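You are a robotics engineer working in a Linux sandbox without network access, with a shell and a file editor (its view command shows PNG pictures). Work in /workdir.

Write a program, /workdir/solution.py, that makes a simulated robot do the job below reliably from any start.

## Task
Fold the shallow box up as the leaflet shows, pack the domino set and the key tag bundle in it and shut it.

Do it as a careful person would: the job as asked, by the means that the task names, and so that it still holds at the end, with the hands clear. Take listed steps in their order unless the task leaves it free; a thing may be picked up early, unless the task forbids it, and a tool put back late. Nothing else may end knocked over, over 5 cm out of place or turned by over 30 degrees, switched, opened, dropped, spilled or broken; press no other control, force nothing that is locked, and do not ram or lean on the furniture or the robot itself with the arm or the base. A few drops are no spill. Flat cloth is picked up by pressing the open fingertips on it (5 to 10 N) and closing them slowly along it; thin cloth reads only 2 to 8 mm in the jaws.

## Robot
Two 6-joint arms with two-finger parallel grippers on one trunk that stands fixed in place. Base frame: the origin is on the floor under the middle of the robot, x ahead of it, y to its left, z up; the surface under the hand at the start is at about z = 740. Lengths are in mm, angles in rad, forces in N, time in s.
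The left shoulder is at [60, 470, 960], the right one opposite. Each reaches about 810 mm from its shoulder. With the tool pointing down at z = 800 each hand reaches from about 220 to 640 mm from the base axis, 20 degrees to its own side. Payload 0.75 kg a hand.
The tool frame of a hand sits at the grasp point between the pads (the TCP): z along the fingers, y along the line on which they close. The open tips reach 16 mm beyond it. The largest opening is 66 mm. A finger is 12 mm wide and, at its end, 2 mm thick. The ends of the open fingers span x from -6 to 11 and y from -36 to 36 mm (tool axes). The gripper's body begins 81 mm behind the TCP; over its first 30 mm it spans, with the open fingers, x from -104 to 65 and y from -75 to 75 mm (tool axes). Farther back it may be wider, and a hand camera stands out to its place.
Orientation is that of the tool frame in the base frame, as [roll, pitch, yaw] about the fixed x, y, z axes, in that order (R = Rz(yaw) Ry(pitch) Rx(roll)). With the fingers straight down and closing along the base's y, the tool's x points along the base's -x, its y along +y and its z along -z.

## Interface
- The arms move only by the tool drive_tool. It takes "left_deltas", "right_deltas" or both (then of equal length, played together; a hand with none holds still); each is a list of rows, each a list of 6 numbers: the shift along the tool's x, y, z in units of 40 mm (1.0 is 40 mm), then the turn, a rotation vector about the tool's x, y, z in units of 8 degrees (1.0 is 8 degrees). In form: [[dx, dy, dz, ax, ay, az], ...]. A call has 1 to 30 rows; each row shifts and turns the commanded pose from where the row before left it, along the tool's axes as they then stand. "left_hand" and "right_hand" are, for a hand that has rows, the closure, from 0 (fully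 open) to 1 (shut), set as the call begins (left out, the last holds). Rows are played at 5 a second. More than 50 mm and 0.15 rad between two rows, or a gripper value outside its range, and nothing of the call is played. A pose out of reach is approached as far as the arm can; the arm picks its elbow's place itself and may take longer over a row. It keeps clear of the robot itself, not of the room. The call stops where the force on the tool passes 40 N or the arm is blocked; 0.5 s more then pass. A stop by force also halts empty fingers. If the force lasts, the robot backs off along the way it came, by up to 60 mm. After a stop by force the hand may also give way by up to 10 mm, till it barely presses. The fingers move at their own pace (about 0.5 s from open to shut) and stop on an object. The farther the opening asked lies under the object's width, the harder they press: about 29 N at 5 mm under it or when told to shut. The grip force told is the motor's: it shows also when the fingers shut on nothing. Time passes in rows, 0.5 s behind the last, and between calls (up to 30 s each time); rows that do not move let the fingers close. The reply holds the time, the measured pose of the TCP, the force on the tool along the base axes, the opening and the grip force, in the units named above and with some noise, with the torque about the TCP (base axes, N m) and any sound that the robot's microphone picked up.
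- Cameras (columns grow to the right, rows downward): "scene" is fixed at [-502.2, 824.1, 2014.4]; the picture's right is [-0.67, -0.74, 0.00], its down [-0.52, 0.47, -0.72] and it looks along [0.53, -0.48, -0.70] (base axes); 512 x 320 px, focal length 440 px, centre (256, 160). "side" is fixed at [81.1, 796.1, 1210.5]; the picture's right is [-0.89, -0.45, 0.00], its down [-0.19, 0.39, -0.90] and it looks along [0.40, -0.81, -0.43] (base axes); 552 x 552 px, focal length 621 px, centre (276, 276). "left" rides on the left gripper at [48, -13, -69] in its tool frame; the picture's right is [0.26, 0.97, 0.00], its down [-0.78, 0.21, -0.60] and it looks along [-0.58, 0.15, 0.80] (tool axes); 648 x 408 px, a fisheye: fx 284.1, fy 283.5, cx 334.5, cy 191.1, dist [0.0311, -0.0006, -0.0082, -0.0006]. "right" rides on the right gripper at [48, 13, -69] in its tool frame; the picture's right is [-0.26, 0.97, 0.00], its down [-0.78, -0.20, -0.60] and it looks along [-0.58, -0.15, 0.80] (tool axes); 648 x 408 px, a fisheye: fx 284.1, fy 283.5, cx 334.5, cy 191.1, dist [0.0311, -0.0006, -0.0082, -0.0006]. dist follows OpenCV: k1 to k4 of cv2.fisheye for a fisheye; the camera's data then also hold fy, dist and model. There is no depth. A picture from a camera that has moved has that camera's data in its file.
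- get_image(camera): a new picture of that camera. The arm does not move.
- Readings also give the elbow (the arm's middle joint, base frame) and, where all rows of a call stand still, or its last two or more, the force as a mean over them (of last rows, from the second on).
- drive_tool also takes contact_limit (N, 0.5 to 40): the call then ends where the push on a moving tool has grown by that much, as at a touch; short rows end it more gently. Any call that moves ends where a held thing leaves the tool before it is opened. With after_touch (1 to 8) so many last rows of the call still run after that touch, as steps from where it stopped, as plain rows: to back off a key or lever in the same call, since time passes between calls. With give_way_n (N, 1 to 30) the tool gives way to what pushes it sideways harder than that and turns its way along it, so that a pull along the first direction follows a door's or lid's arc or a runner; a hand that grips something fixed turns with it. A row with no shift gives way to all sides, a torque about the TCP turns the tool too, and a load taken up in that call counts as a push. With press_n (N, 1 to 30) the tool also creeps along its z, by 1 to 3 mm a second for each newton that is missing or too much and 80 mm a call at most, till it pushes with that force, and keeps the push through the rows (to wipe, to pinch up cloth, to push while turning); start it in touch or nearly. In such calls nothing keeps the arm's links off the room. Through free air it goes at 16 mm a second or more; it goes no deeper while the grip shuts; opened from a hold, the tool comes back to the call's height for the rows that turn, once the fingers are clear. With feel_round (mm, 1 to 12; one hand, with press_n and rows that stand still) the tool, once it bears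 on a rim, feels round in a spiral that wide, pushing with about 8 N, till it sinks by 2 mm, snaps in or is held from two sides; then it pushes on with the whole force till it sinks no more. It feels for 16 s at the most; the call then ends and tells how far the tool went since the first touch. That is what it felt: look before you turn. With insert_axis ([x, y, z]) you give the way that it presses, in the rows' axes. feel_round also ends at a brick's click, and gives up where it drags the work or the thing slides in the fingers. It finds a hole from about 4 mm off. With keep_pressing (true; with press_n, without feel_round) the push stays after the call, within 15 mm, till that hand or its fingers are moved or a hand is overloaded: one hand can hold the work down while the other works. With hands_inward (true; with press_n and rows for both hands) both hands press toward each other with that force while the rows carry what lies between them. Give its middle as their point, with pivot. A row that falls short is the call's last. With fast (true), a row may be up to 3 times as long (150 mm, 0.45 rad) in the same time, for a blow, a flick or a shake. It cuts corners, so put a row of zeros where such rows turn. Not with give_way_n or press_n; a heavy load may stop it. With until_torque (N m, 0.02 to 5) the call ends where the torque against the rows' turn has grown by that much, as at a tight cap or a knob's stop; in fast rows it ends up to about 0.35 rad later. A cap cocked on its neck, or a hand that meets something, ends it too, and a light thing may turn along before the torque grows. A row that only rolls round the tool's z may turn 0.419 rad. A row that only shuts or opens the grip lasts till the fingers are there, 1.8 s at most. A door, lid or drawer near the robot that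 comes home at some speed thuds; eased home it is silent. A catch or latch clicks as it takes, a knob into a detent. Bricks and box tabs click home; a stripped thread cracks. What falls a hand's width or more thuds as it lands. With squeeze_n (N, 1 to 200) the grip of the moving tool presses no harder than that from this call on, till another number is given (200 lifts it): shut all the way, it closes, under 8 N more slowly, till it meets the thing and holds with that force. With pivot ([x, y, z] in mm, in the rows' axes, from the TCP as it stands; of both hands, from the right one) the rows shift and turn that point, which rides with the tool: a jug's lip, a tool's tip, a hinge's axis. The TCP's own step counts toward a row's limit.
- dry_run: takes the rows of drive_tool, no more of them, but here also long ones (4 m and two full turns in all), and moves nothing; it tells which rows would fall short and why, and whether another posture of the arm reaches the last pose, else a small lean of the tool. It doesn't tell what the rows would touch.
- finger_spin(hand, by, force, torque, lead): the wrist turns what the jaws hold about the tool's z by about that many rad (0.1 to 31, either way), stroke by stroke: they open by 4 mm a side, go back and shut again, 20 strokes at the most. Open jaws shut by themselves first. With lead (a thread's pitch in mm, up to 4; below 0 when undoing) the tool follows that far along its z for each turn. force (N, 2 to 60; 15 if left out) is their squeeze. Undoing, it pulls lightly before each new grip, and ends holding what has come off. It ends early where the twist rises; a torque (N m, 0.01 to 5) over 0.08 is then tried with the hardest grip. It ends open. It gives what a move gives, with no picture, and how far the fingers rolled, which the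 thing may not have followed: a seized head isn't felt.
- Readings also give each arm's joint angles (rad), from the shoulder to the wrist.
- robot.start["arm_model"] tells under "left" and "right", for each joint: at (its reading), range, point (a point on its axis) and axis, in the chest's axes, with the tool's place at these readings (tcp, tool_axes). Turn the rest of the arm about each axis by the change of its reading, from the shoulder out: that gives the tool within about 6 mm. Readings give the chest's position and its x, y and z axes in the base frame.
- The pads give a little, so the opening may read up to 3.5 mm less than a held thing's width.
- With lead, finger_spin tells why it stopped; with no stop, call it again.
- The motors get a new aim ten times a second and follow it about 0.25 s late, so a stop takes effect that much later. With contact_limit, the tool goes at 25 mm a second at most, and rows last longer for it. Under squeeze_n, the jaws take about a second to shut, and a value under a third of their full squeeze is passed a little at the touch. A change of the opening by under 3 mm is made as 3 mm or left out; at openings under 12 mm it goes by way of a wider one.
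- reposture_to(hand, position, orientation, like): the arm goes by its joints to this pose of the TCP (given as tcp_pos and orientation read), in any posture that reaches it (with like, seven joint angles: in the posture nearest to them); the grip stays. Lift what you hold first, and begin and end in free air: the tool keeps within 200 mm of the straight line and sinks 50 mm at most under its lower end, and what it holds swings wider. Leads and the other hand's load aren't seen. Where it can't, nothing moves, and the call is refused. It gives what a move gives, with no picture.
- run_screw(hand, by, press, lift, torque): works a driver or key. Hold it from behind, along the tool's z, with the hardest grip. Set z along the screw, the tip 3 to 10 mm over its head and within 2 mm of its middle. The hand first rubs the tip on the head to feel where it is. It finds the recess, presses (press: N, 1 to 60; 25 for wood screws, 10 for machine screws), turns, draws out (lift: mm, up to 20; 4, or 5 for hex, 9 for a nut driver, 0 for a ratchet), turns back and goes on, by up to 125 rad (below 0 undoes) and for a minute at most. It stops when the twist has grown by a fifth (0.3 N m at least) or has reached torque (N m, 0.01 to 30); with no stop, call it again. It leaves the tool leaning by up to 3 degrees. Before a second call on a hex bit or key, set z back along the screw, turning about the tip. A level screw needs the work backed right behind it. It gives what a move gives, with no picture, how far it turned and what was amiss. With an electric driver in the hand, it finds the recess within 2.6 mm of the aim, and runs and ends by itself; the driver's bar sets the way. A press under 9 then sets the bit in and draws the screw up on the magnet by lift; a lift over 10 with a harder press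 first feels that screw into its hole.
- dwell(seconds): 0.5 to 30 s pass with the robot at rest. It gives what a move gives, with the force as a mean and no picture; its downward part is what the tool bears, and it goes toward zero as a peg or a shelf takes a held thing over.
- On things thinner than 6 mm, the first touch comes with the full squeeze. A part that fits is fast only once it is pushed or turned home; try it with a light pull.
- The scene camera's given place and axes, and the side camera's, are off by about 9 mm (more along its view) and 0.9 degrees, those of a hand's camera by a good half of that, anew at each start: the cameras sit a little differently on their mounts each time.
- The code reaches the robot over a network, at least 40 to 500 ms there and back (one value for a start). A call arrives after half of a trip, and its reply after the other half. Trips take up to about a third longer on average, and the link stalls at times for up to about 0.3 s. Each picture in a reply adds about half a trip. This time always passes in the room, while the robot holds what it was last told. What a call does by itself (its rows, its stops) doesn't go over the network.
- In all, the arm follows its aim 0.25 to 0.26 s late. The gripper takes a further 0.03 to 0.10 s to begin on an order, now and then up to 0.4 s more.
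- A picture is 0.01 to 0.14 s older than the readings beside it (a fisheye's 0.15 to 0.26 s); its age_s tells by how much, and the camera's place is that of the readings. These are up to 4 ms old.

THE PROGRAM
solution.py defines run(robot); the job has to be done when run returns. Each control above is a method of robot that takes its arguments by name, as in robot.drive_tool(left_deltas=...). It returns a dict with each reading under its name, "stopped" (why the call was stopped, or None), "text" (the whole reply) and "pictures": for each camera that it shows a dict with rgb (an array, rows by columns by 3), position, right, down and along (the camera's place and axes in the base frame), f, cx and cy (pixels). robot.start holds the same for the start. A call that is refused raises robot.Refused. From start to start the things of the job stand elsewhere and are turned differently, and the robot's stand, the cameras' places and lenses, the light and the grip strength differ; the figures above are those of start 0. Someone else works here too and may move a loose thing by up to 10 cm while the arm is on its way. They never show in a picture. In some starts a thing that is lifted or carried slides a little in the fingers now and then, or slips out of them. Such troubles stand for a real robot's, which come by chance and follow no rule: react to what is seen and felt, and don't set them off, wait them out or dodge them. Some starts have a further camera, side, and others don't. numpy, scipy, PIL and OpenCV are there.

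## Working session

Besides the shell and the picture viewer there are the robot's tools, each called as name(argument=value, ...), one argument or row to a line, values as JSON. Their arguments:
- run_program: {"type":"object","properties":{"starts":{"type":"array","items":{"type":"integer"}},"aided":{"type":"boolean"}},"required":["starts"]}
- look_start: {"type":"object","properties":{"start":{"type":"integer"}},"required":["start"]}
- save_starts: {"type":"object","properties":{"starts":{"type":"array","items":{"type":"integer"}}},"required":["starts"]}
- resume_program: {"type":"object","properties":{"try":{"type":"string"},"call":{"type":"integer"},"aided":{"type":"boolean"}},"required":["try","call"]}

Start 0 reads:
t: 0.0
left_tcp_pos: [327.5, 132.8, 1056.8]
left_orientation: [3.131, -0.005, 3.14]
left_force: [-0.4, 0.0, 0.2]
left_ft_torque: [0.04, 0.0, -0.01]
left_width: 65.9
left_grip_force: 0.1
left_joint angles: [0.901, 0.257, 0.0, 1.243, -0.002, 1.655, 0.899]
left_elbow: [142.9, 365.0, 1235.2]
right_tcp_pos: [340.4, -88.6, 991.5]
right_orientation: [-3.129, -0.008, -3.138]
right_force: [-0.2, 0.1, -1.2]
right_ft_torque: [-0.01, 0.03, -0.03]
right_width: 65.9
right_grip_force: 0.0
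right_joint angles: [0.937, 0.422, 0.0, 1.21, 0.0, 1.527, 0.932]
right_elbow: [165.0, -326.9, 1209.0]
chest position: [0.0, -0.1, 959.9]
chest axes: [[1.0, 0.0, 0.0], [0.0, 1.0, 0.0], [0.0, 0.0, 1.0]]
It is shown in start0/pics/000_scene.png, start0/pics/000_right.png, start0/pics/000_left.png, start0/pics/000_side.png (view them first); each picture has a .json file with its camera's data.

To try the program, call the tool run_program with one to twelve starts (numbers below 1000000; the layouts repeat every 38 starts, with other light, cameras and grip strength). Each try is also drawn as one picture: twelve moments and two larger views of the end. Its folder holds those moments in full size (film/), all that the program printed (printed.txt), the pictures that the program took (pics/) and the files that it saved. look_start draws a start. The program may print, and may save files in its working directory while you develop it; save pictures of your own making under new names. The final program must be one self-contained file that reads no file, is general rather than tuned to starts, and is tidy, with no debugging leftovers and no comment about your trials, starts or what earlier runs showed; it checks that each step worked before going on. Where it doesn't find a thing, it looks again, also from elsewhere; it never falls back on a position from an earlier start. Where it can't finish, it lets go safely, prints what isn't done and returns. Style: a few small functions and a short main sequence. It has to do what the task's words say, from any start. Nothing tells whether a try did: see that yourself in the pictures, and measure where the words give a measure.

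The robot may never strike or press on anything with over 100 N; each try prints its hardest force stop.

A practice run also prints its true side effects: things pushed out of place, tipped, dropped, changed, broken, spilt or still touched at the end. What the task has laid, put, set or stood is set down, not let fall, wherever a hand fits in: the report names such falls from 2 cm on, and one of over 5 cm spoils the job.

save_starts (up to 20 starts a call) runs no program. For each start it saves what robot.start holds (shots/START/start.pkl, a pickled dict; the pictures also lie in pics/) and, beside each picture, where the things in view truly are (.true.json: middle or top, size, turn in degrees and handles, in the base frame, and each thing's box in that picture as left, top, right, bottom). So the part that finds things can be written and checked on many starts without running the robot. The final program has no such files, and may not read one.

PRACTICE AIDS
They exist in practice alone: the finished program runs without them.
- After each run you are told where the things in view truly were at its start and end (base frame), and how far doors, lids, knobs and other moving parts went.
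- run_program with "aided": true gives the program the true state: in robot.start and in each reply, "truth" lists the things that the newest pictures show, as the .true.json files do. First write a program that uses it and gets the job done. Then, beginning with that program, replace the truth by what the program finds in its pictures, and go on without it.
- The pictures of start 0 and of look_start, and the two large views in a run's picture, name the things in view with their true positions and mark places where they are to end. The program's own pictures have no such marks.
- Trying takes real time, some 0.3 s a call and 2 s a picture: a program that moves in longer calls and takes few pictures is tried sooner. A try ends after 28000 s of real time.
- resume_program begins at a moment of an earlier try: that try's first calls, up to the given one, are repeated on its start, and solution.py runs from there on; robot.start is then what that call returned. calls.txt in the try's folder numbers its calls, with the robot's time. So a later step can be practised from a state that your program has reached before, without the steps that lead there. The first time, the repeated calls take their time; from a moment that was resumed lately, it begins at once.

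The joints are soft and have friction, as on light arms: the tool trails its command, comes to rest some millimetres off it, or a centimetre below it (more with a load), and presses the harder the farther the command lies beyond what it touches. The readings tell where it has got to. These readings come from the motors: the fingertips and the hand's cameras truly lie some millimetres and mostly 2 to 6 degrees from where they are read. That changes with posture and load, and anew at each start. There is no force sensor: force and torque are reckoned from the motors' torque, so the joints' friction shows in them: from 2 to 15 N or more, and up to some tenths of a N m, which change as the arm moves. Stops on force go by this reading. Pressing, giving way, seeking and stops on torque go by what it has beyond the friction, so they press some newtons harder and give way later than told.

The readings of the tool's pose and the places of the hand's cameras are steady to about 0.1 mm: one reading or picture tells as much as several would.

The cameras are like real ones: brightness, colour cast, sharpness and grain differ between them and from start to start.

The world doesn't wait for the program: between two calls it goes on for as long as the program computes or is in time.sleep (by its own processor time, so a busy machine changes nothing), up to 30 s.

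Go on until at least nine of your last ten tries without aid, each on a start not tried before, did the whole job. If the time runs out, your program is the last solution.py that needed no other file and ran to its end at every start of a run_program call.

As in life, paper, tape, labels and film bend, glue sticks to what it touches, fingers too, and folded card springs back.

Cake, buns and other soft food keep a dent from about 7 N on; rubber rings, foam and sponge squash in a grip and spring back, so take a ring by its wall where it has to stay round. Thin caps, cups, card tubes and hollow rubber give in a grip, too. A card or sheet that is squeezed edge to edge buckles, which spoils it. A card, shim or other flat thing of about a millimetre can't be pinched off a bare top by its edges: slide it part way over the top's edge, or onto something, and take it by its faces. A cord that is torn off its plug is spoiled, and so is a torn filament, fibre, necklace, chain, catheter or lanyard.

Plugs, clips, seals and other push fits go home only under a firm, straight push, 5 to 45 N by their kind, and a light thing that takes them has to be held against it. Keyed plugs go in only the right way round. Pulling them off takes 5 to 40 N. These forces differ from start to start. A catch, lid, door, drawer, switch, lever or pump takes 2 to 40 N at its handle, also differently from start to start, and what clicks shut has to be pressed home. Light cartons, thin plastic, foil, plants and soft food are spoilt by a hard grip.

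```bash
cd /workdir; ls -laR . | head -60; nproc; free -g; python3 -V; python3 -c "import numpy, scipy, cv2, PIL; print(numpy.__version__, scipy.__version__, cv2.__version__, PIL.__version__)"; pip list 2>/dev/null
```

```text
.:
total 16
drwxr-xr-x  4 agent agent 4096 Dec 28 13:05 .
drwxr-xr-x 22 root  root  4096 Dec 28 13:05 ..
drwxr-xr-x  2 agent agent 4096 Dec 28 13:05 pics
drwxr-xr-x  3 agent agent 4096 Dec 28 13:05 start0

./pics:
total 8
drwxr-xr-x 2 agent agent 4096 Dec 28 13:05 .
drwxr-xr-x 4 agent agent 4096 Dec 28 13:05 ..

./start0:
total 12
drwxr-xr-x 3 agent agent 4096 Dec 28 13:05 .
drwxr-xr-x 4 agent agent 4096 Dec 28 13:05 ..
drwxr-xr-x 2 agent agent 4096 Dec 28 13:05 pics

./start0/pics:
total 1348
drwxr-xr-x 2 agent agent   4096 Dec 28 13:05 .
drwxr-xr-x 3 agent agent   4096 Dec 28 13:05 ..
-rw-r--r-- 1 agent agent    274 Jan  1  1970 000_left.json
-rw-r--r-- 1 agent agent 349661 Jan  1  1970 000_left.png
-rw-r--r-- 1 agent agent    276 Jan  1  1970 000_right.json
-rw-r--r-- 1 agent agent 349660 Jan  1  1970 000_right.png
-rw-r--r-- 1 agent agent    198 Jan  1  1970 000_scene.json
-rw-r--r-- 1 agent agent 238032 Jan  1  1970 000_scene.png
-rw-r--r-- 1 agent agent    195 Jan  1  1970 000_side.json
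-rw-r--r-- 1 agent agent 408435 Jan  1  1970 000_side.png
2
               total        used        free      shared  buff/cache   available
Mem:               3           0           3           0           0           3
Swap:              0           0           0
Python 3.13.15
2.3.5 1.16.1 4.12.0 12.3.0
```

View /workdir/start0/pics/000_scene.png

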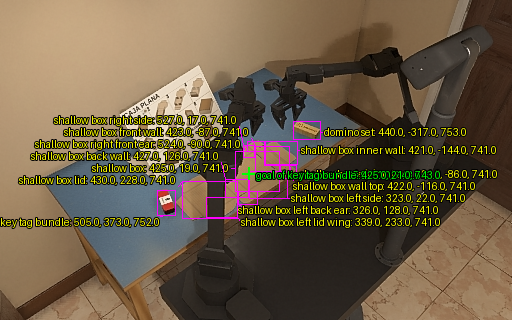

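View /workdir/start0/pics/000_right.png

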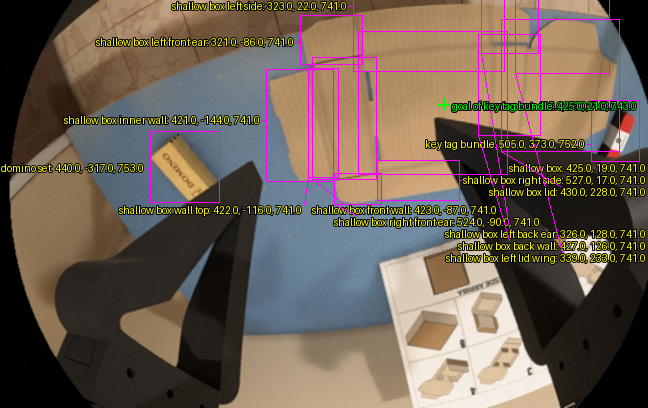

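View /workdir/start0/pics/000_left.png

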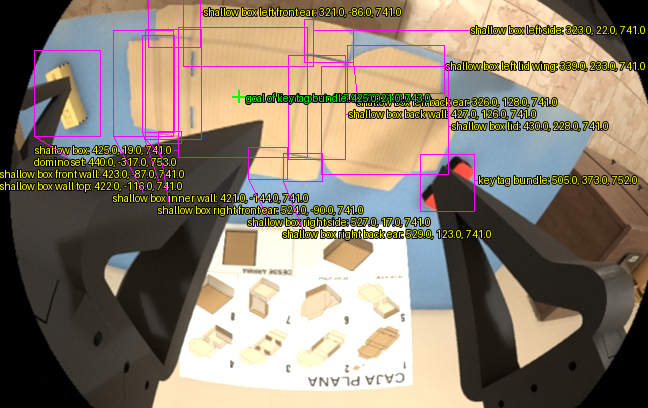

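View /workdir/start0/pics/000_side.png

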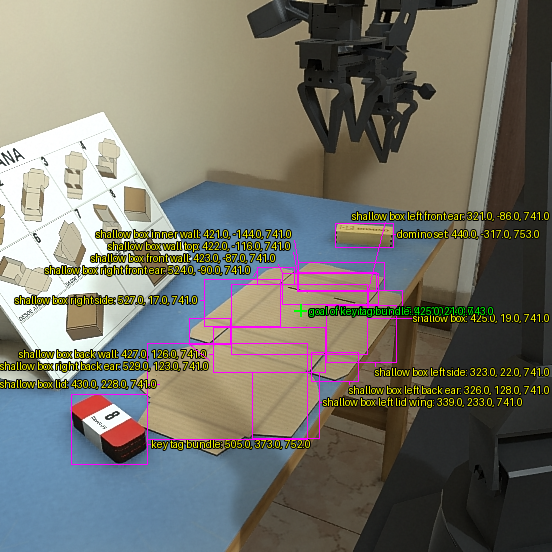

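save_starts(
  starts=[0,1,2,3,4,5,6,7,8,9,10,11,12,13,14,15,16,17,18,19],
)

```text
shots/0: start.pkl, pics/000_scene.true.json, pics/000_right.true.json, pics/000_left.true.json, pics/000_side.true.json
shots/1: start.pkl, pics/000_scene.true.json, pics/000_right.true.json, pics/000_left.true.json, pics/000_side.true.json
shots/2: start.pkl, pics/000_scene.true.json, pics/000_right.true.json, pics/000_left.true.json, pics/000_side.true.json
shots/3: start.pkl, pics/000_scene.true.json, pics/000_right.true.json, pics/000_left.true.json, pics/000_side.true.json
shots/4: start.pkl, pics/000_scene.true.json, pics/000_right.true.json, pics/000_left.true.json, pics/000_side.true.json
shots/5: start.pkl, pics/000_scene.true.json, pics/000_right.true.json, pics/000_left.true.json, pics/000_side.true.json
shots/6: start.pkl, pics/000_scene.true.json, pics/000_right.true.json, pics/000_left.true.json, pics/000_side.true.json
shots/7: start.pkl, pics/000_scene.true.json, pics/000_right.true.json, pics/000_left.true.json, pics/000_side.true.json
shots/8: start.pkl, pics/000_scene.true.json, pics/000_right.true.json, pics/000_left.true.json, pics/000_side.true.json
shots/9: start.pkl, pics/000_scene.true.json, pics/000_right.true.json, pics/000_left.true.json, pics/000_side.true.json
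shots/10: start.pkl, pics/000_scene.true.json, pics/000_right.true.json, pics/000_left.true.json, pics/000_side.true.json
shots/11: start.pkl, pics/000_scene.true.json, pics/000_right.true.json, pics/000_left.true.json, pics/000_side.true.json
shots/12: start.pkl, pics/000_scene.true.json, pics/000_right.true.json, pics/000_left.true.json, pics/000_side.true.json
shots/13: start.pkl, pics/000_scene.true.json, pics/000_right.true.json, pics/000_left.true.json, pics/000_side.true.json
shots/14: start.pkl, pics/000_scene.true.json, pics/000_right.true.json, pics/000_left.true.json, pics/000_side.true.json
shots/15: start.pkl, pics/000_scene.true.json, pics/000_right.true.json, pics/000_left.true.json, pics/000_side.true.json
shots/16: start.pkl, pics/000_scene.true.json, pics/000_right.true.json, pics/000_left.true.json, pics/000_side.true.json
shots/17: start.pkl, pics/000_scene.true.json, pics/000_right.true.json, pics/000_left.true.json, pics/000_side.true.json
shots/18: start.pkl, pics/000_scene.true.json, pics/000_right.true.json, pics/000_left.true.json, pics/000_side.true.json
shots/19: start.pkl, pics/000_scene.true.json, pics/000_right.true.json, pics/000_left.true.json, pics/000_side.true.json
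```

```bash
cd /workdir; cat start0/pics/*.json; ls -R shots | head -40
```

```text
{"position": [278.5, 119.6, 1126.6], "right": [-0.2553, 0.9668, 0.0122], "down": [0.7796, 0.1983, 0.5939], "along": [0.5718, 0.1611, -0.8044], "f": 284.1, "cx": 334.5, "cy": 191.1, "fy": 283.5, "dist": [0.0311, -0.0006, -0.0082, -0.0006], "model": "fisheye", "age_s": 0.237}{"position": [293.8, -75.1, 1059.7], "right": [0.2513, 0.9678, -0.0148], "down": [0.7828, -0.1943, 0.5912], "along": [0.5693, -0.1602, -0.8063], "f": 284.1, "cx": 334.5, "cy": 191.1, "fy": 283.5, "dist": [0.0311, -0.0006, -0.0082, -0.0006], "model": "fisheye", "age_s": 0.219}{"position": [-502.2, 824.1, 2014.4], "right": [-0.6735, -0.7392, 0.0], "down": [-0.5157, 0.4699, -0.7164], "along": [0.5295, -0.4825, -0.6977], "f": 439.6, "cx": 256.0, "cy": 160.0, "age_s": 0.035}{"position": [81.1, 796.1, 1210.5], "right": [-0.8942, -0.4478, 0.0], "down": [-0.1943, 0.3881, -0.9009], "along": [0.4034, -0.8056, -0.434], "f": 620.8, "cx": 276.0, "cy": 276.0, "age_s": 0.044}shots:
0
1
10
11
12
13
14
15
16
17
18
19
2
3
4
5
6
7
8
9

shots/0:
pics
start.pkl

shots/0/pics:
000_left.json
000_left.png
000_left.true.json
000_right.json
000_right.png
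000_right.true.json
000_scene.json
000_scene.png
000_scene.true.json
000_side.json
000_side.png
000_side.true.json
```

save_starts(
  starts=[20,21,22,23,24,25,26,27,28,29,30,31,32,33,34,35,36,37],
)

```text
shots/20: start.pkl, pics/000_scene.true.json, pics/000_right.true.json, pics/000_left.true.json, pics/000_side.true.json
shots/21: start.pkl, pics/000_scene.true.json, pics/000_right.true.json, pics/000_left.true.json, pics/000_side.true.json
shots/22: start.pkl, pics/000_scene.true.json, pics/000_right.true.json, pics/000_left.true.json, pics/000_side.true.json
shots/23: start.pkl, pics/000_scene.true.json, pics/000_right.true.json, pics/000_left.true.json, pics/000_side.true.json
shots/24: start.pkl, pics/000_scene.true.json, pics/000_right.true.json, pics/000_left.true.json, pics/000_side.true.json
shots/25: start.pkl, pics/000_scene.true.json, pics/000_right.true.json, pics/000_left.true.json, pics/000_side.true.json
shots/26: start.pkl, pics/000_scene.true.json, pics/000_right.true.json, pics/000_left.true.json, pics/000_side.true.json
shots/27: start.pkl, pics/000_scene.true.json, pics/000_right.true.json, pics/000_left.true.json, pics/000_side.true.json
shots/28: start.pkl, pics/000_scene.true.json, pics/000_right.true.json, pics/000_left.true.json, pics/000_side.true.json
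shots/29: start.pkl, pics/000_scene.true.json, pics/000_right.true.json, pics/000_left.true.json, pics/000_side.true.json
shots/30: start.pkl, pics/000_scene.true.json, pics/000_right.true.json, pics/000_left.true.json, pics/000_side.true.json
shots/31: start.pkl, pics/000_scene.true.json, pics/000_right.true.json, pics/000_left.true.json, pics/000_side.true.json
shots/32: start.pkl, pics/000_scene.true.json, pics/000_right.true.json, pics/000_left.true.json, pics/000_side.true.json
shots/33: start.pkl, pics/000_scene.true.json, pics/000_right.true.json, pics/000_left.true.json, pics/000_side.true.json
shots/34: start.pkl, pics/000_scene.true.json, pics/000_right.true.json, pics/000_left.true.json, pics/000_side.true.json
shots/35: start.pkl, pics/000_scene.true.json, pics/000_right.true.json, pics/000_left.true.json, pics/000_side.true.json
shots/36: start.pkl, pics/000_scene.true.json, pics/000_right.true.json, pics/000_left.true.json, pics/000_side.true.json
shots/37: start.pkl, pics/000_scene.true.json, pics/000_right.true.json, pics/000_left.true.json, pics/000_side.true.json
```

```bash
cd /workdir; cat shots/0/pics/000_side.true.json; echo; python3 -c "
import pickle
d=pickle.load(open('shots/0/start.pkl','rb'))
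for k,v in d.items():
    if k=='pictures':
        for c,p in v.items(): print(c,{a:(b if a!='rgb' else b.shape) for a,b in p.items()})
    else: print(k,v)
"
```

```text
{"time_s": 0.0, "things": [{"name": "shallow box", "centre": [425.0, 19.0, 741.0], "size": [153.0, 163.0, 3.0], "yaw": -1.0, "tilt": 0, "foot_top_z": [740.0, 743.0], "box": [231, 284, 367, 354]}, {"name": "domino set", "centre": [440.0, -317.0, 753.0], "size": [110.0, 45.0, 26.0], "yaw": -164.0, "tilt": 0, "foot_top_z": [740.0, 766.0], "box": [335, 223, 393, 247]}, {"name": "shallow box inside", "top": [425.0, 21.0, 743.0], "size": [126.0, 126.0], "yaw": -1.0}, {"name": "key tag bundle", "centre": [505.0, 373.0, 752.0], "size": [100.0, 40.0, 25.0], "yaw": 163.0, "tilt": 0, "foot_top_z": [740.0, 765.0], "box": [71, 394, 147, 464]}, {"name": "shallow box left front ear", "centre": [321.0, -86.0, 741.0], "handles": [[331.0, -109.0, 741.0]], "moves": "turns", "axis": [-1.0, 0.02, 0.0], "pivot": [321.0, -56.0, 741.0], "now": -0.0, "shut_open": [90.0, 0.0], "box": [368, 290, 402, 311]}, {"name": "shallow box front wall", "centre": [423.0, -87.0, 741.0], "moves": "turns", "axis": [-1.0, 0.02, 0.0], "pivot": [423.0, -62.0, 741.0], "now": -0.0, "shut_open": [90.0, 0.0], "box": [282, 273, 378, 304]}, {"name": "shallow box wall top", "centre": [422.0, -116.0, 741.0], "moves": "turns", "axis": [-1.0, 0.02, 0.0], "pivot": [422.0, -112.0, 741.0], "now": -0.0, "shut_open": [90.0, 0.0], "box": [297, 272, 376, 291]}, {"name": "shallow box inner wall", "centre": [421.0, -144.0, 741.0], "handles": [[421.0, -160.0, 741.0]], "moves": "turns", "axis": [-1.0, 0.02, 0.0], "pivot": [422.0, -119.0, 741.0], "now": 0.0, "shut_open": [90.0, 0.0], "box": [298, 262, 384, 290]}, {"name": "shallow box left side", "centre": [323.0, 22.0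, 741.0], "moves": "turns", "axis": [0.02, 1.0, 0.0], "pivot": [348.0, 21.0, 741.0], "now": -0.0, "shut_open": [90.0, 0.0], "box": [326, 305, 396, 362]}, {"name": "shallow box right front ear", "centre": [524.0, -90.0, 741.0], "handles": [[519.0, -113.0, 741.0]], "moves": "turns", "axis": [-1.0, 0.02, 0.0], "pivot": [525.0, -61.0, 741.0], "now": -0.0, "shut_open": [90.0, 0.0], "box": [257, 267, 294, 284]}, {"name": "shallow box left back ear", "centre": [326.0, 128.0, 741.0], "handles": [[336.0, 149.0, 741.0]], "moves": "turns", "axis": [1.0, -0.02, 0.0], "pivot": [325.0, 100.0, 741.0], "now": 0.0, "shut_open": [90.0, 0.0], "box": [311, 352, 358, 381]}, {"name": "shallow box right side", "centre": [527.0, 17.0, 741.0], "moves": "turns", "axis": [-0.02, -1.0, 0.0], "pivot": [501.0, 18.0, 741.0], "now": -0.0, "shut_open": [90.0, 0.0], "box": [204, 279, 280, 326]}, {"name": "shallow box back wall", "centre": [427.0, 126.0, 741.0], "moves": "turns", "axis": [1.0, -0.02, 0.0], "pivot": [427.0, 101.0, 741.0], "now": -0.0, "shut_open": [90.0, 0.0], "box": [213, 327, 325, 372]}, {"name": "shallow box left lid wing", "centre": [339.0, 233.0, 741.0], "handles": [[324.0, 245.0, 741.0]], "moves": "turns", "axis": [0.02, 1.0, 0.0], "pivot": [358.0, 229.0, 741.0], "now": 0.0, "shut_open": [90.0, 0.0], "box": [252, 372, 319, 438]}, {"name": "shallow box lid", "centre": [430.0, 228.0, 741.0], "moves": "turns", "axis": [1.0, -0.02, 0.0], "pivot": [428.0, 151.0, 741.0], "now": 0.0, "shut_open": [90.0, 0.0], "box": [147, 343, 307, 439]}, {"name": "shallow box right back ear", "centre": [529.0, 123.0, 741.0], "handles": [[525.0, 145.0, 741.0]], "moves": "turns", "axis": [1.0, -0.02, 0.0], "pivot": [529.0, 95.0, 741.0], "now": 0.0, "shut_open": [90.0, 0.0], "box": [189, 318, 230, 344]}]}
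stopped None
text t: 0.0
left_tcp_pos: [327.5, 132.8, 1056.8]
left_orientation: [3.131, -0.005, 3.14]
left_force: [-0.4, 0.0, 0.2]
left_ft_torque: [0.04, 0.0, -0.01]
left_width: 65.9
left_grip_force: 0.1
left_joint angles: [0.901, 0.257, 0.0, 1.243, -0.002, 1.655, 0.899]
left_elbow: [142.9, 365.0, 1235.2]
right_tcp_pos: [340.4, -88.6, 991.5]
right_orientation: [-3.129, -0.008, -3.138]
right_force: [-0.2, 0.1, -1.2]
right_ft_torque: [-0.01, 0.03, -0.03]
right_width: 65.9
right_grip_force: 0.0
right_joint angles: [0.937, 0.422, 0.0, 1.21, 0.0, 1.527, 0.932]
right_elbow: [165.0, -326.9, 1209.0]
chest position: [0.0, -0.1, 959.9]
chest axes: [[1.0, 0.0, 0.0], [0.0, 1.0, 0.0], [0.0, 0.0, 1.0]]
t 0.0
left_tcp_pos [327.5, 132.8, 1056.8]
left_orientation [3.131, -0.005, 3.14]
left_force [-0.4, 0.0, 0.2]
left_ft_torque [0.04, 0.0, -0.01]
left_width 65.9
left_grip_force 0.1
left_joint angles [0.901, 0.257, 0.0, 1.243, -0.002, 1.655, 0.899]
left_elbow [142.9, 365.0, 1235.2]
right_tcp_pos [340.4, -88.6, 991.5]
right_orientation [-3.129, -0.008, -3.138]
right_force [-0.2, 0.1, -1.2]
right_ft_torque [-0.01, 0.03, -0.03]
right_width 65.9
right_grip_force 0.0
right_joint angles [0.937, 0.422, 0.0, 1.21, 0.0, 1.527, 0.932]
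right_elbow [165.0, -326.9, 1209.0]
chest position [0.0, -0.1, 959.9]
chest axes [[1.0, 0.0, 0.0], [0.0, 1.0, 0.0], [0.0, 0.0, 1.0]]
scene {'position': array([-502.2,  824.1, 2014.4]), 'right': array([-0.6735, -0.7392,  0.    ]), 'down': array([-0.5157,  0.4699, -0.7164]), 'along': array([ 0.5295, -0.4825, -0.6977]), 'f': 439.6, 'cx': 256.0, 'cy': 160.0, 'age_s': 0.035, 'rgb': (320, 512, 3)}
right {'position': array([ 293.8,  -75.1, 1059.7]), 'right': array([ 0.2513,  0.9678, -0.0148]), 'down': array([ 0.7828, -0.1943,  0.5912]), 'along': array([ 0.5693, -0.1602, -0.8063]), 'f': 284.1, 'cx': 334.5, 'cy': 191.1, 'fy': 283.5, 'dist': array([ 0.0311, -0.0006, -0.0082, -0.0006]), 'model': 'fisheye', 'age_s': 0.219, 'rgb': (408, 648, 3)}
left {'position': array([ 278.5,  119.6, 1126.6]), 'right': array([-0.2553,  0.9668,  0.0122]), 'down': array([0.7796, 0.1983, 0.5939]), 'along': array([ 0.5718,  0.1611, -0.8044]), 'f': 284.1, 'cx': 334.5, 'cy': 191.1, 'fy': 283.5, 'dist': array([ 0.0311, -0.0006, -0.0082, -0.0006]), 'model': 'fisheye', 'age_s': 0.237, 'rgb': (408, 648, 3)}
side {'position': array([  81.1,  796.1, 1210.5]), 'right': array([-0.8942, -0.4478,  0.    ]), 'down': array([-0.1943,  0.3881, -0.9009]), 'along': array([ 0.4034, -0.8056, -0.434 ]), 'f': 620.8, 'cx': 276.0, 'cy': 276.0, 'age_s': 0.044, 'rgb': (552, 552, 3)}
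arm_model {'left': {'at': [0.90129, 0.25656, 0.0, 1.24285, -0.0014, 1.65492, 0.89902], 'range': [[-3.05433, 3.05433], [-1.81514, 1.22173], [0.0, 0.0], [0.03491, 3.10669], [-3.05433, 3.05433], [-1.8326, 2.19911], [-3.05433, 3.05433]], 'point': [[60.0, 470.0, -48.0], [60.0, 470.0, 0.0], [60.0, 470.0, 0.0], [143.0, 365.1, 275.1], [266.8, 208.7, 289.4], [328.7, 130.5, 296.5], [328.0, 131.6, 191.8]], 'axis': [[0.0, 0.0, -1.0], [0.7841, 0.6206, 0.0], [0.0, 0.0, 0.0], [0.7841, 0.6206, 0.0], [-0.619, 0.7821, -0.0714], [0.784, 0.6207, 0.0013], [0.0068, -0.0107, 0.9999]], 'slides': [False, False, False, False, False, False, False], 'tcp': [327.4, 132.7, 96.8], 'tool_axes': [[-1.0, 0.0013, 0.006], [0.0013, 0.9999, 0.0107], [-0.006, 0.0107, -0.9999]]}, 'right': {'at': [0.93637, 0.42185, 0.0, 1.20916, 0.00052, 1.52716, 0.93148], 'range': [[-3.05433, 3.05433], [-1.81514, 1.22173], [0.0, 0.0], [0.03491, 3.10669], [-3.05433, 3.05433], [-1.8326, 2.19911], [-3.05433, 3.05433]], 'point': [[60.0, -470.0, -48.0], [60.0, -470.0, 0.0], [60.0, -470.0, 0.0], [165.0, -327.3, 249.3], [283.3, -166.5, 237.3], [342.5, -86.1, 231.2], [341.4, -87.5, 126.5]], 'axis': [[0.0, 0.0, 1.0], [-0.8055, 0.5926, 0.0], [0.0, 0.0, 0.0], [-0.8055, 0.5926, 0.0], [0.5916, 0.804, -0.0602], [-0.8054, 0.5927, 0.0005], [-0.0102, -0.0131, -0.9999]], 'slides': [False, False, False, False, False, False, False], 'tcp': [340.5, -88.7, 31.5], 'tool_axes': [[-0.9999, -0.0042, 0.0095], [-0.0043, 0.9999, -0.013], [-0.0094, -0.0131, -0.9999]]}}
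```

```bash
cd /workdir; mkdir -p tools v; cat > tools/ls_starts.py <<'E'
import json,glob,pickle,numpy as np
for s in range(38):
    th={}
    for f in glob.glob(f'shots/{s}/pics/*.true.json'):
        for t in json.load(open(f))['things']: th[t['name']]=t
    d=pickle.load(open(f'shots/{s}/start.pkl','rb'))
    o=[]
    for n,t in th.items():
        if 'moves' not in t and 'inside' not in n: o.append(f"{n}:{[int(x) for x in t['centre']]} {[int(x) for x in t['size']]} y{t['yaw']:.0f}")
    lid=th.get('shallow box lid',{}).get('centre')
    print(s,list(d['pictures'].keys())[3:],' | '.join(sorted(o)),'lid',lid, len(th))
E
python3 tools/ls_starts.py
```

```text
0 ['side'] domino set:[440, -317, 753] [110, 45, 26] y-164 | key tag bundle:[505, 373, 752] [100, 40, 25] y163 | shallow box:[425, 19, 741] [153, 163, 3] y-1 lid [430.0, 228.0, 741.0] 16
1 ['side'] domino set:[521, -442, 753] [110, 45, 26] y25 | key tag bundle:[576, 280, 752] [100, 40, 25] y99 | shallow box:[442, -202, 741] [153, 163, 3] y9 lid [410.0, 4.0, 741.0] 16
2 ['side'] domino set:[491, -379, 753] [110, 45, 26] y122 | key tag bundle:[554, 394, 752] [100, 40, 25] y36 | shallow box:[380, -26, 741] [153, 163, 3] y-8 lid [410.0, 180.0, 741.0] 16
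3 ['side'] domino set:[525, -395, 753] [110, 45, 26] y-78 | key tag bundle:[453, 314, 752] [100, 40, 25] y-81 | shallow box:[431, -98, 741] [153, 163, 3] y-1 lid [434.0, 110.0, 741.0] 16
4 ['side'] domino set:[594, -366, 753] [110, 45, 26] y17 | key tag bundle:[475, 363, 752] [100, 40, 25] y-111 | shallow box:[449, -52, 741] [153, 163, 3] y30 lid [346.0, 129.0, 741.0] 16
5 ['side'] domino set:[411, -473, 753] [110, 45, 26] y-146 | key tag bundle:[492, 309, 752] [100, 40, 25] y12 | shallow box:[452, -153, 741] [153, 163, 3] y15 lid [399.0, 48.0, 741.0] 16
6 ['side'] domino set:[556, -305, 753] [110, 45, 26] y-32 | key tag bundle:[474, 393, 752] [100, 40, 25] y135 | shallow box:[488, -3, 741] [153, 163, 3] y8 lid [457.0, 203.0, 741.0] 16
7 ['side'] domino set:[639, -301, 753] [110, 45, 26] y-30 | key tag bundle:[349, 271, 752] [100, 40, 25] y25 | shallow box:[368, -83, 741] [153, 163, 3] y-13 lid [414.0, 120.0, 741.0] 16
8 ['side'] domino set:[395, -466, 753] [110, 45, 26] y86 | key tag bundle:[574, 262, 752] [100, 40, 25] y-58 | shallow box:[400, -129, 741] [153, 163, 3] y21 lid [326.0, 66.0, 741.0] 16
9 ['side'] domino set:[441, -310, 753] [110, 45, 26] y-174 | key tag bundle:[579, 340, 752] [100, 40, 25] y68 | shallow box:[395, 96, 741] [153, 163, 3] y-148 lid [505.0, -81.0, 741.0] 16
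10 ['side'] domino set:[467, -433, 753] [110, 45, 26] y-119 | key tag bundle:[423, 266, 752] [100, 40, 25] y46 | shallow box:[455, -137, 741] [153, 163, 3] y3 lid [443.0, 71.0, 741.0] 16
11 ['side'] domino set:[363, -465, 753] [110, 45, 26] y-169 | key tag bundle:[425, 380, 752] [100, 40, 25] y124 | shallow box:[467, -125, 741] [153, 163, 3] y13 lid [420.0, 78.0, 741.0] 16
12 ['side'] domino set:[597, -294, 753] [110, 45, 26] y-140 | key tag bundle:[428, 387, 752] [100, 40, 25] y-150 | shallow box:[455, 91, 741] [153, 163, 3] y139 lid [319.0, -67.0, 741.0] 16
13 ['side'] domino set:[697, -288, 753] [110, 45, 26] y-147 | key tag bundle:[586, 337, 752] [100, 40, 25] y-77 | shallow box:[425, -68, 741] [153, 163, 3] y-10 lid None 4
14 ['side'] domino set:[394, -369, 753] [110, 45, 26] y-66 | key tag bundle:[452, 333, 752] [100, 40, 25] y-66 | shallow box:[438, -26, 741] [153, 163, 3] y-21 lid [515.0, 168.0, 741.0] 16
15 ['side'] domino set:[462, -355, 753] [110, 45, 26] y-48 | key tag bundle:[643, 391, 752] [100, 40, 25] y178 | shallow box:[434, -73, 741] [153, 163, 3] y18 lid [368.0, 125.0, 741.0] 16
16 ['side'] domino set:[695, -352, 753] [110, 45, 26] y124 | key tag bundle:[613, 325, 752] [100, 40, 25] y-62 | shallow box:[497, -24, 741] [153, 163, 3] y9 lid [464.0, 181.0, 741.0] 15
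17 ['side'] domino set:[410, -356, 753] [110, 45, 26] y129 | key tag bundle:[647, 209, 752] [100, 40, 25] y-100 | shallow box:[479, -3, 741] [153, 163, 3] y-8 lid None 11
18 ['side'] domino set:[472, -547, 753] [110, 45, 26] y40 | key tag bundle:[517, 247, 752] [100, 40, 25] y-155 | shallow box:[456, -136, 741] [153, 163, 3] y1 lid [454.0, 72.0, 741.0] 16
19 ['side'] domino set:[513, -436, 753] [110, 45, 26] y157 | key tag bundle:[389, 398, 752] [100, 40, 25] y42 | shallow box:[397, -6, 741] [153, 163, 3] y35 lid [276.0, 164.0, 741.0] 16
20 ['side'] domino set:[558, -440, 753] [110, 45, 26] y136 | key tag bundle:[569, 273, 752] [100, 40, 25] y-5 | shallow box:[423, -129, 741] [153, 163, 3] y-9 lid [456.0, 76.0, 741.0] 16
21 ['side'] domino set:[374, -394, 753] [110, 45, 26] y-116 | key tag bundle:[349, 374, 752] [100, 40, 25] y-145 | shallow box:[443, 13, 741] [153, 163, 3] y9 lid [411.0, 218.0, 741.0] 16
22 ['side'] domino set:[548, -389, 753] [110, 45, 26] y117 | key tag bundle:[688, 360, 752] [100, 40, 25] y140 | shallow box:[478, -72, 741] [153, 163, 3] y-2 lid [486.0, 136.0, 741.0] 16
23 ['side'] domino set:[379, -402, 753] [110, 45, 26] y-98 | key tag bundle:[550, 273, 752] [100, 40, 25] y62 | shallow box:[399, -88, 741] [153, 163, 3] y-22 lid [477.0, 105.0, 741.0] 16
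24 ['side'] domino set:[456, -409, 753] [110, 45, 26] y-28 | key tag bundle:[374, 296, 752] [100, 40, 25] y52 | leaflet:[749, -159, 873] [420, 193, 265] y-94 | shallow box:[455, 21, 741] [153, 163, 3] y159 lid [380.0, -174.0, 741.0] 16
25 ['side'] domino set:[470, -413, 753] [110, 45, 26] y-141 | key tag bundle:[454, 333, 752] [100, 40, 25] y153 | shallow box:[457, -78, 741] [153, 163, 3] y11 lid [418.0, 126.0, 741.0] 16
26 ['side'] domino set:[444, -399, 753] [110, 45, 26] y100 | key tag bundle:[577, 327, 752] [100, 40, 25] y-4 | shallow box:[453, -17, 741] [153, 163, 3] y-10 lid [487.0, 188.0, 741.0] 16
27 ['side'] domino set:[580, -374, 753] [110, 45, 26] y11 | key tag bundle:[419, 309, 752] [100, 40, 25] y116 | shallow box:[467, -60, 741] [153, 163, 3] y20 lid [395.0, 135.0, 741.0] 16
28 ['side'] domino set:[368, -402, 753] [110, 45, 26] y163 | key tag bundle:[571, 428, 752] [100, 40, 25] y-7 | shallow box:[482, -73, 741] [153, 163, 3] y1 lid [479.0, 135.0, 741.0] 16
29 ['side'] domino set:[490, -380, 753] [110, 45, 26] y158 | key tag bundle:[575, 338, 752] [100, 40, 25] y1 | shallow box:[447, 23, 741] [153, 163, 3] y-157 lid [527.0, -169.0, 741.0] 16
30 ['side'] domino set:[459, -354, 753] [110, 45, 26] y-67 | key tag bundle:[595, 472, 752] [100, 40, 25] y115 | shallow box:[379, 109, 741] [153, 163, 3] y14 lid [328.0, 311.0, 741.0] 16
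31 ['side'] domino set:[403, -375, 753] [110, 45, 26] y-81 | key tag bundle:[520, 390, 752] [100, 40, 25] y79 | shallow box:[502, 1, 741] [153, 163, 3] y10 lid [464.0, 206.0, 741.0] 16
32 ['side'] domino set:[416, -389, 753] [110, 45, 26] y-158 | key tag bundle:[479, 264, 752] [100, 40, 25] y-5 | shallow box:[488, -137, 741] [153, 163, 3] y27 lid [394.0, 49.0, 741.0] 16
33 ['side'] domino set:[469, -489, 753] [110, 45, 26] y66 | key tag bundle:[629, 256, 752] [100, 40, 25] y-87 | shallow box:[420, -45, 741] [153, 163, 3] y-20 lid [491.0, 151.0, 741.0] 16
34 ['side'] domino set:[611, -311, 753] [110, 45, 26] y-109 | key tag bundle:[525, 450, 752] [100, 40, 25] y114 | shallow box:[501, 81, 741] [153, 163, 3] y150 lid [396.0, -99.0, 741.0] 16
35 ['side'] domino set:[504, -409, 753] [110, 45, 26] y-144 | key tag bundle:[379, 308, 752] [100, 40, 25] y120 | shallow box:[420, -141, 741] [153, 163, 3] y30 lid [316.0, 39.0, 741.0] 16
36 ['side'] domino set:[512, -321, 753] [110, 45, 26] y176 | key tag bundle:[430, 431, 752] [100, 40, 25] y-64 | shallow box:[439, 48, 741] [153, 163, 3] y-11 lid [477.0, 253.0, 741.0] 16
37 ['side'] domino set:[609, -389, 753] [110, 45, 26] y-34 | key tag bundle:[493, 322, 752] [100, 40, 25] y127 | shallow box:[476, -74, 741] [153, 163, 3] y16 lid [417.0, 126.0, 741.0] 16
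```

```bash
cd /workdir; python3 -c "
from PIL import Image
import pickle
d=pickle.load(open('shots/0/start.pkl','rb'))
Image.fromarray(d['pictures']['side']['rgb']).resize((1380,1380),Image.LANCZOS).save('v/a.png')
Image.fromarray(d['pictures']['left']['rgb']).rotate(180).resize((648*2+324,408*2+204),Image.LANCZOS).save('v/b.png')
"
```

```text
(no output)
```

View /workdir/v/a.png

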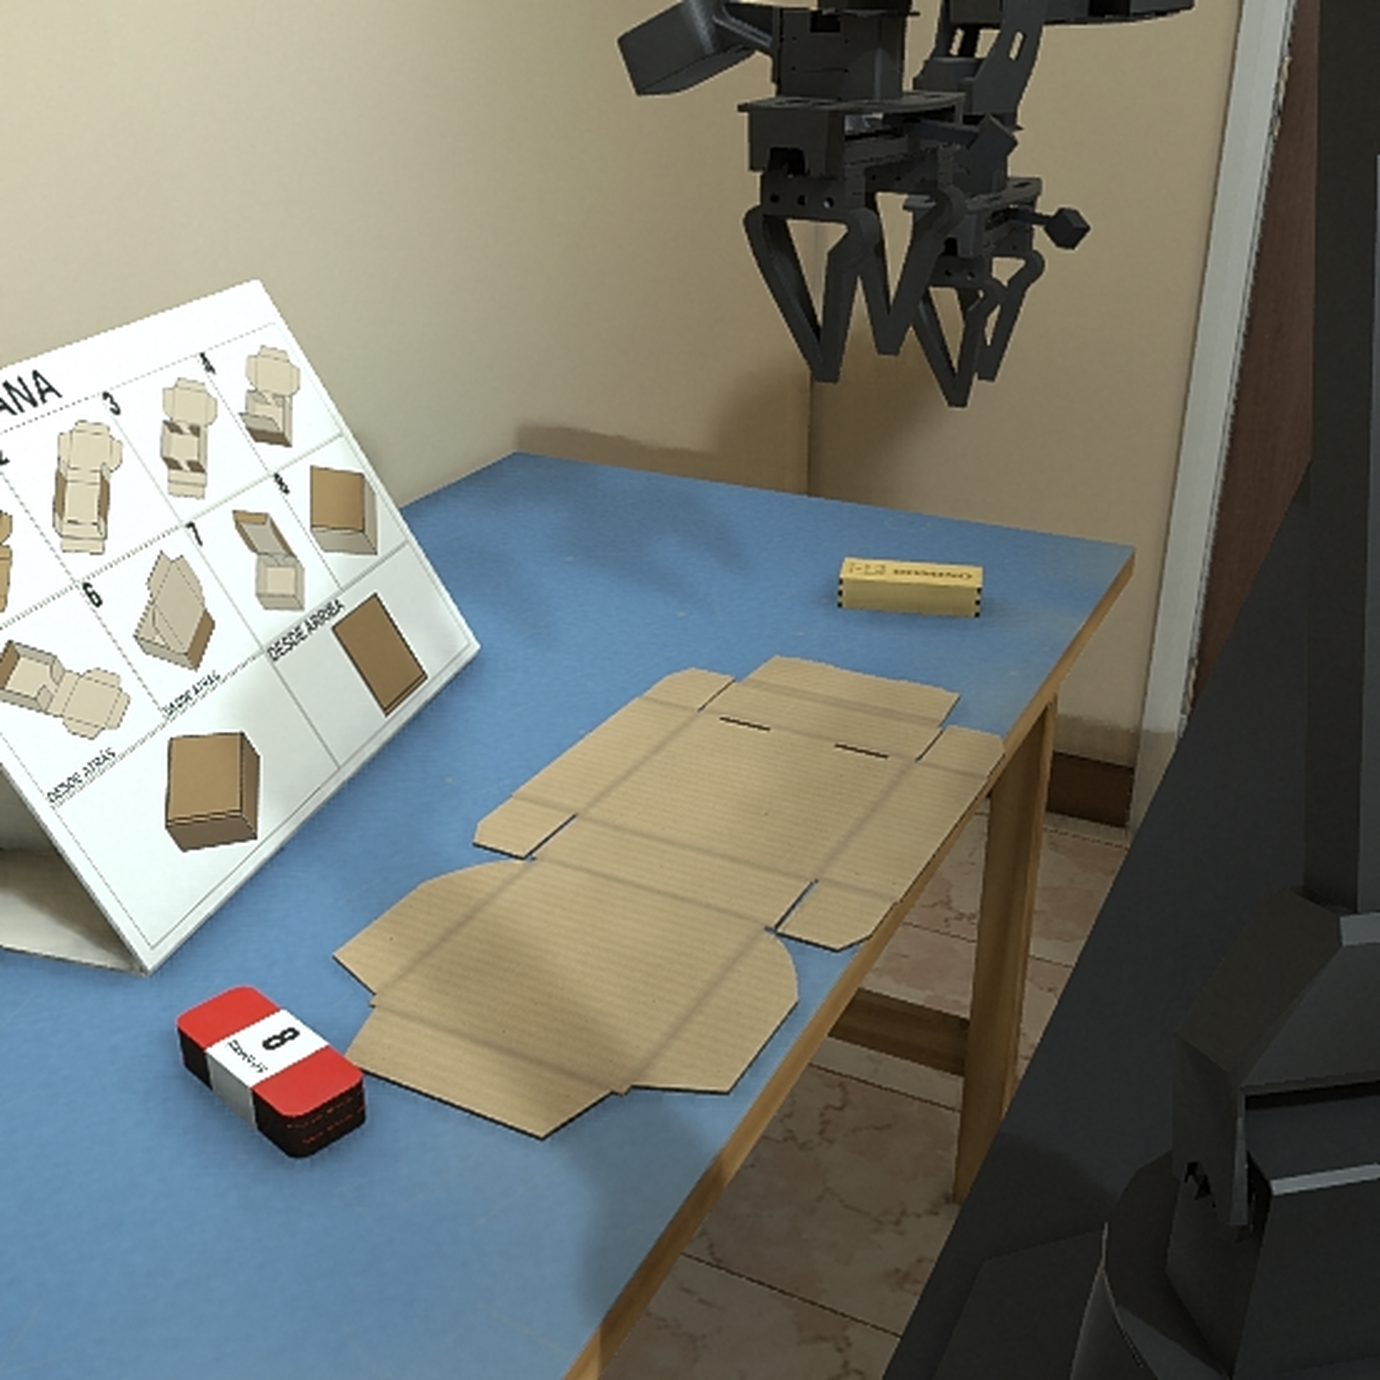

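View /workdir/v/b.png

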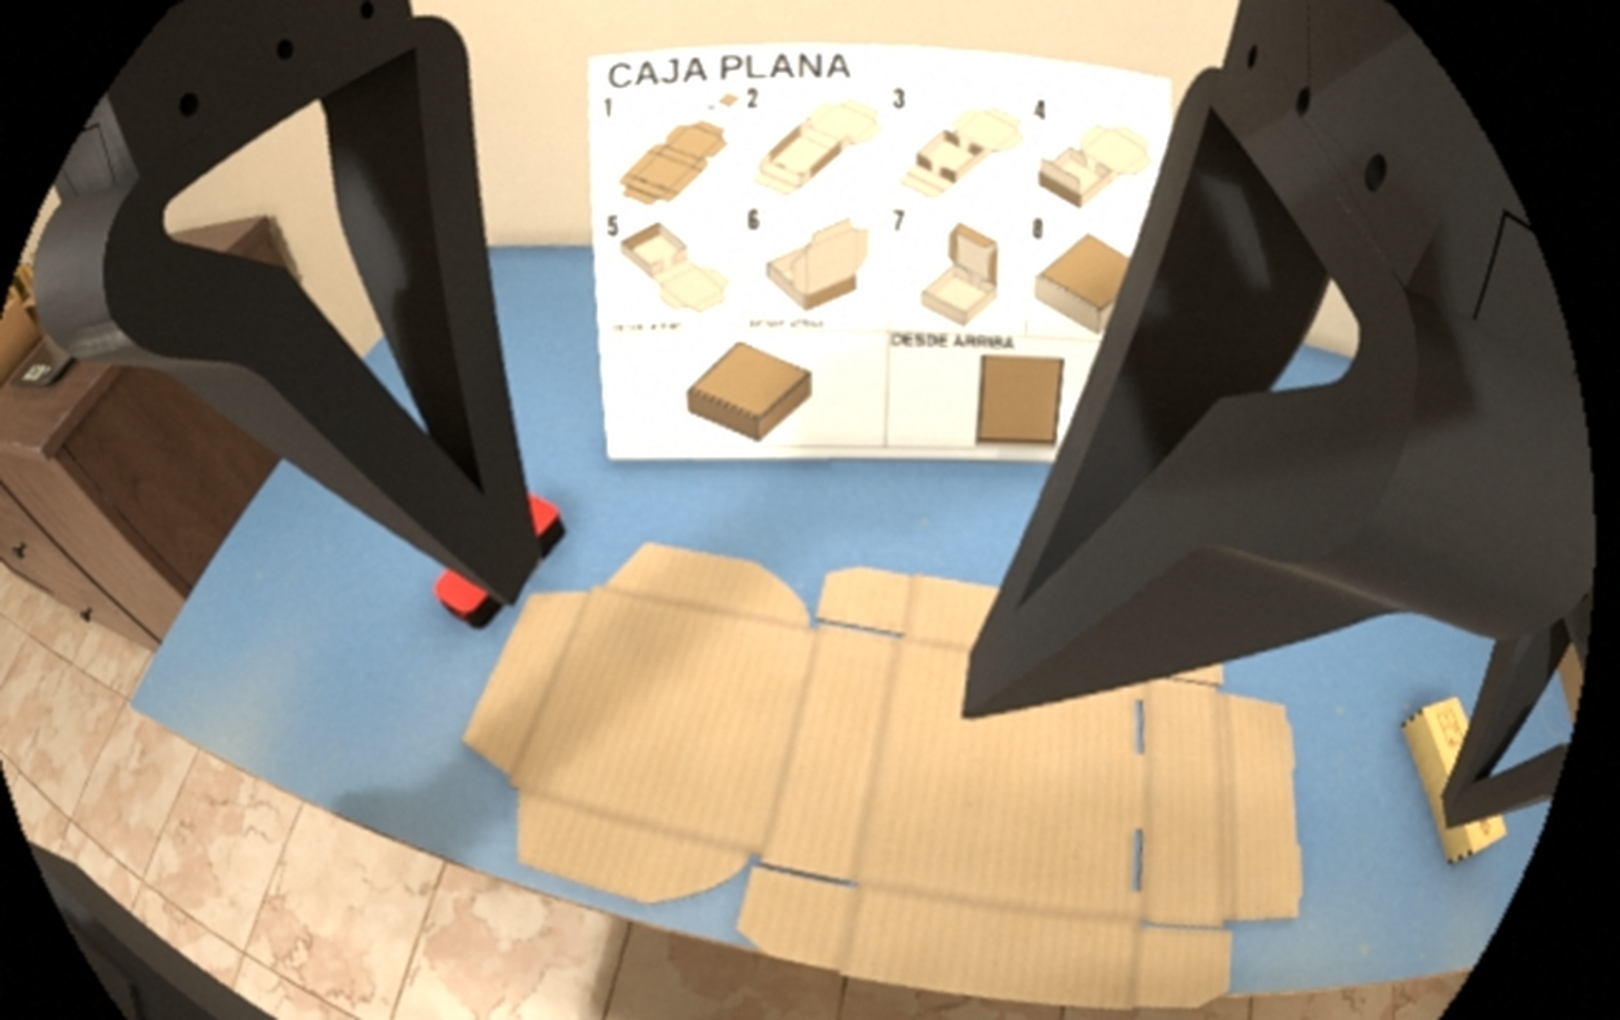

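```bash
cd /workdir; python3 -c "
from PIL import Image, ImageDraw
import pickle
for cam,(w,h),nc,n in (('left',(486,306),4,20),('scene',(384,240),5,40)):
  for part in range(0,38,n):
    im=Image.new('RGB',(w*nc,h*(n//nc)))
    for i,s in enumerate(range(part,min(38,part+n))):
        d=pickle.load(open(f'shots/{s}/start.pkl','rb'))
        a=Image.fromarray(d['pictures'][cam]['rgb'])
        if cam=='left': a=a.rotate(180)
        a=a.resize((w,h),Image.LANCZOS); ImageDraw.Draw(a).text((3,3),str(s),fill='yellow')
        im.paste(a,(w*(i%nc),h*(i//nc)))
    im.save(f'v/{cam}{part}.png')
"
```

```text
(no output)
```

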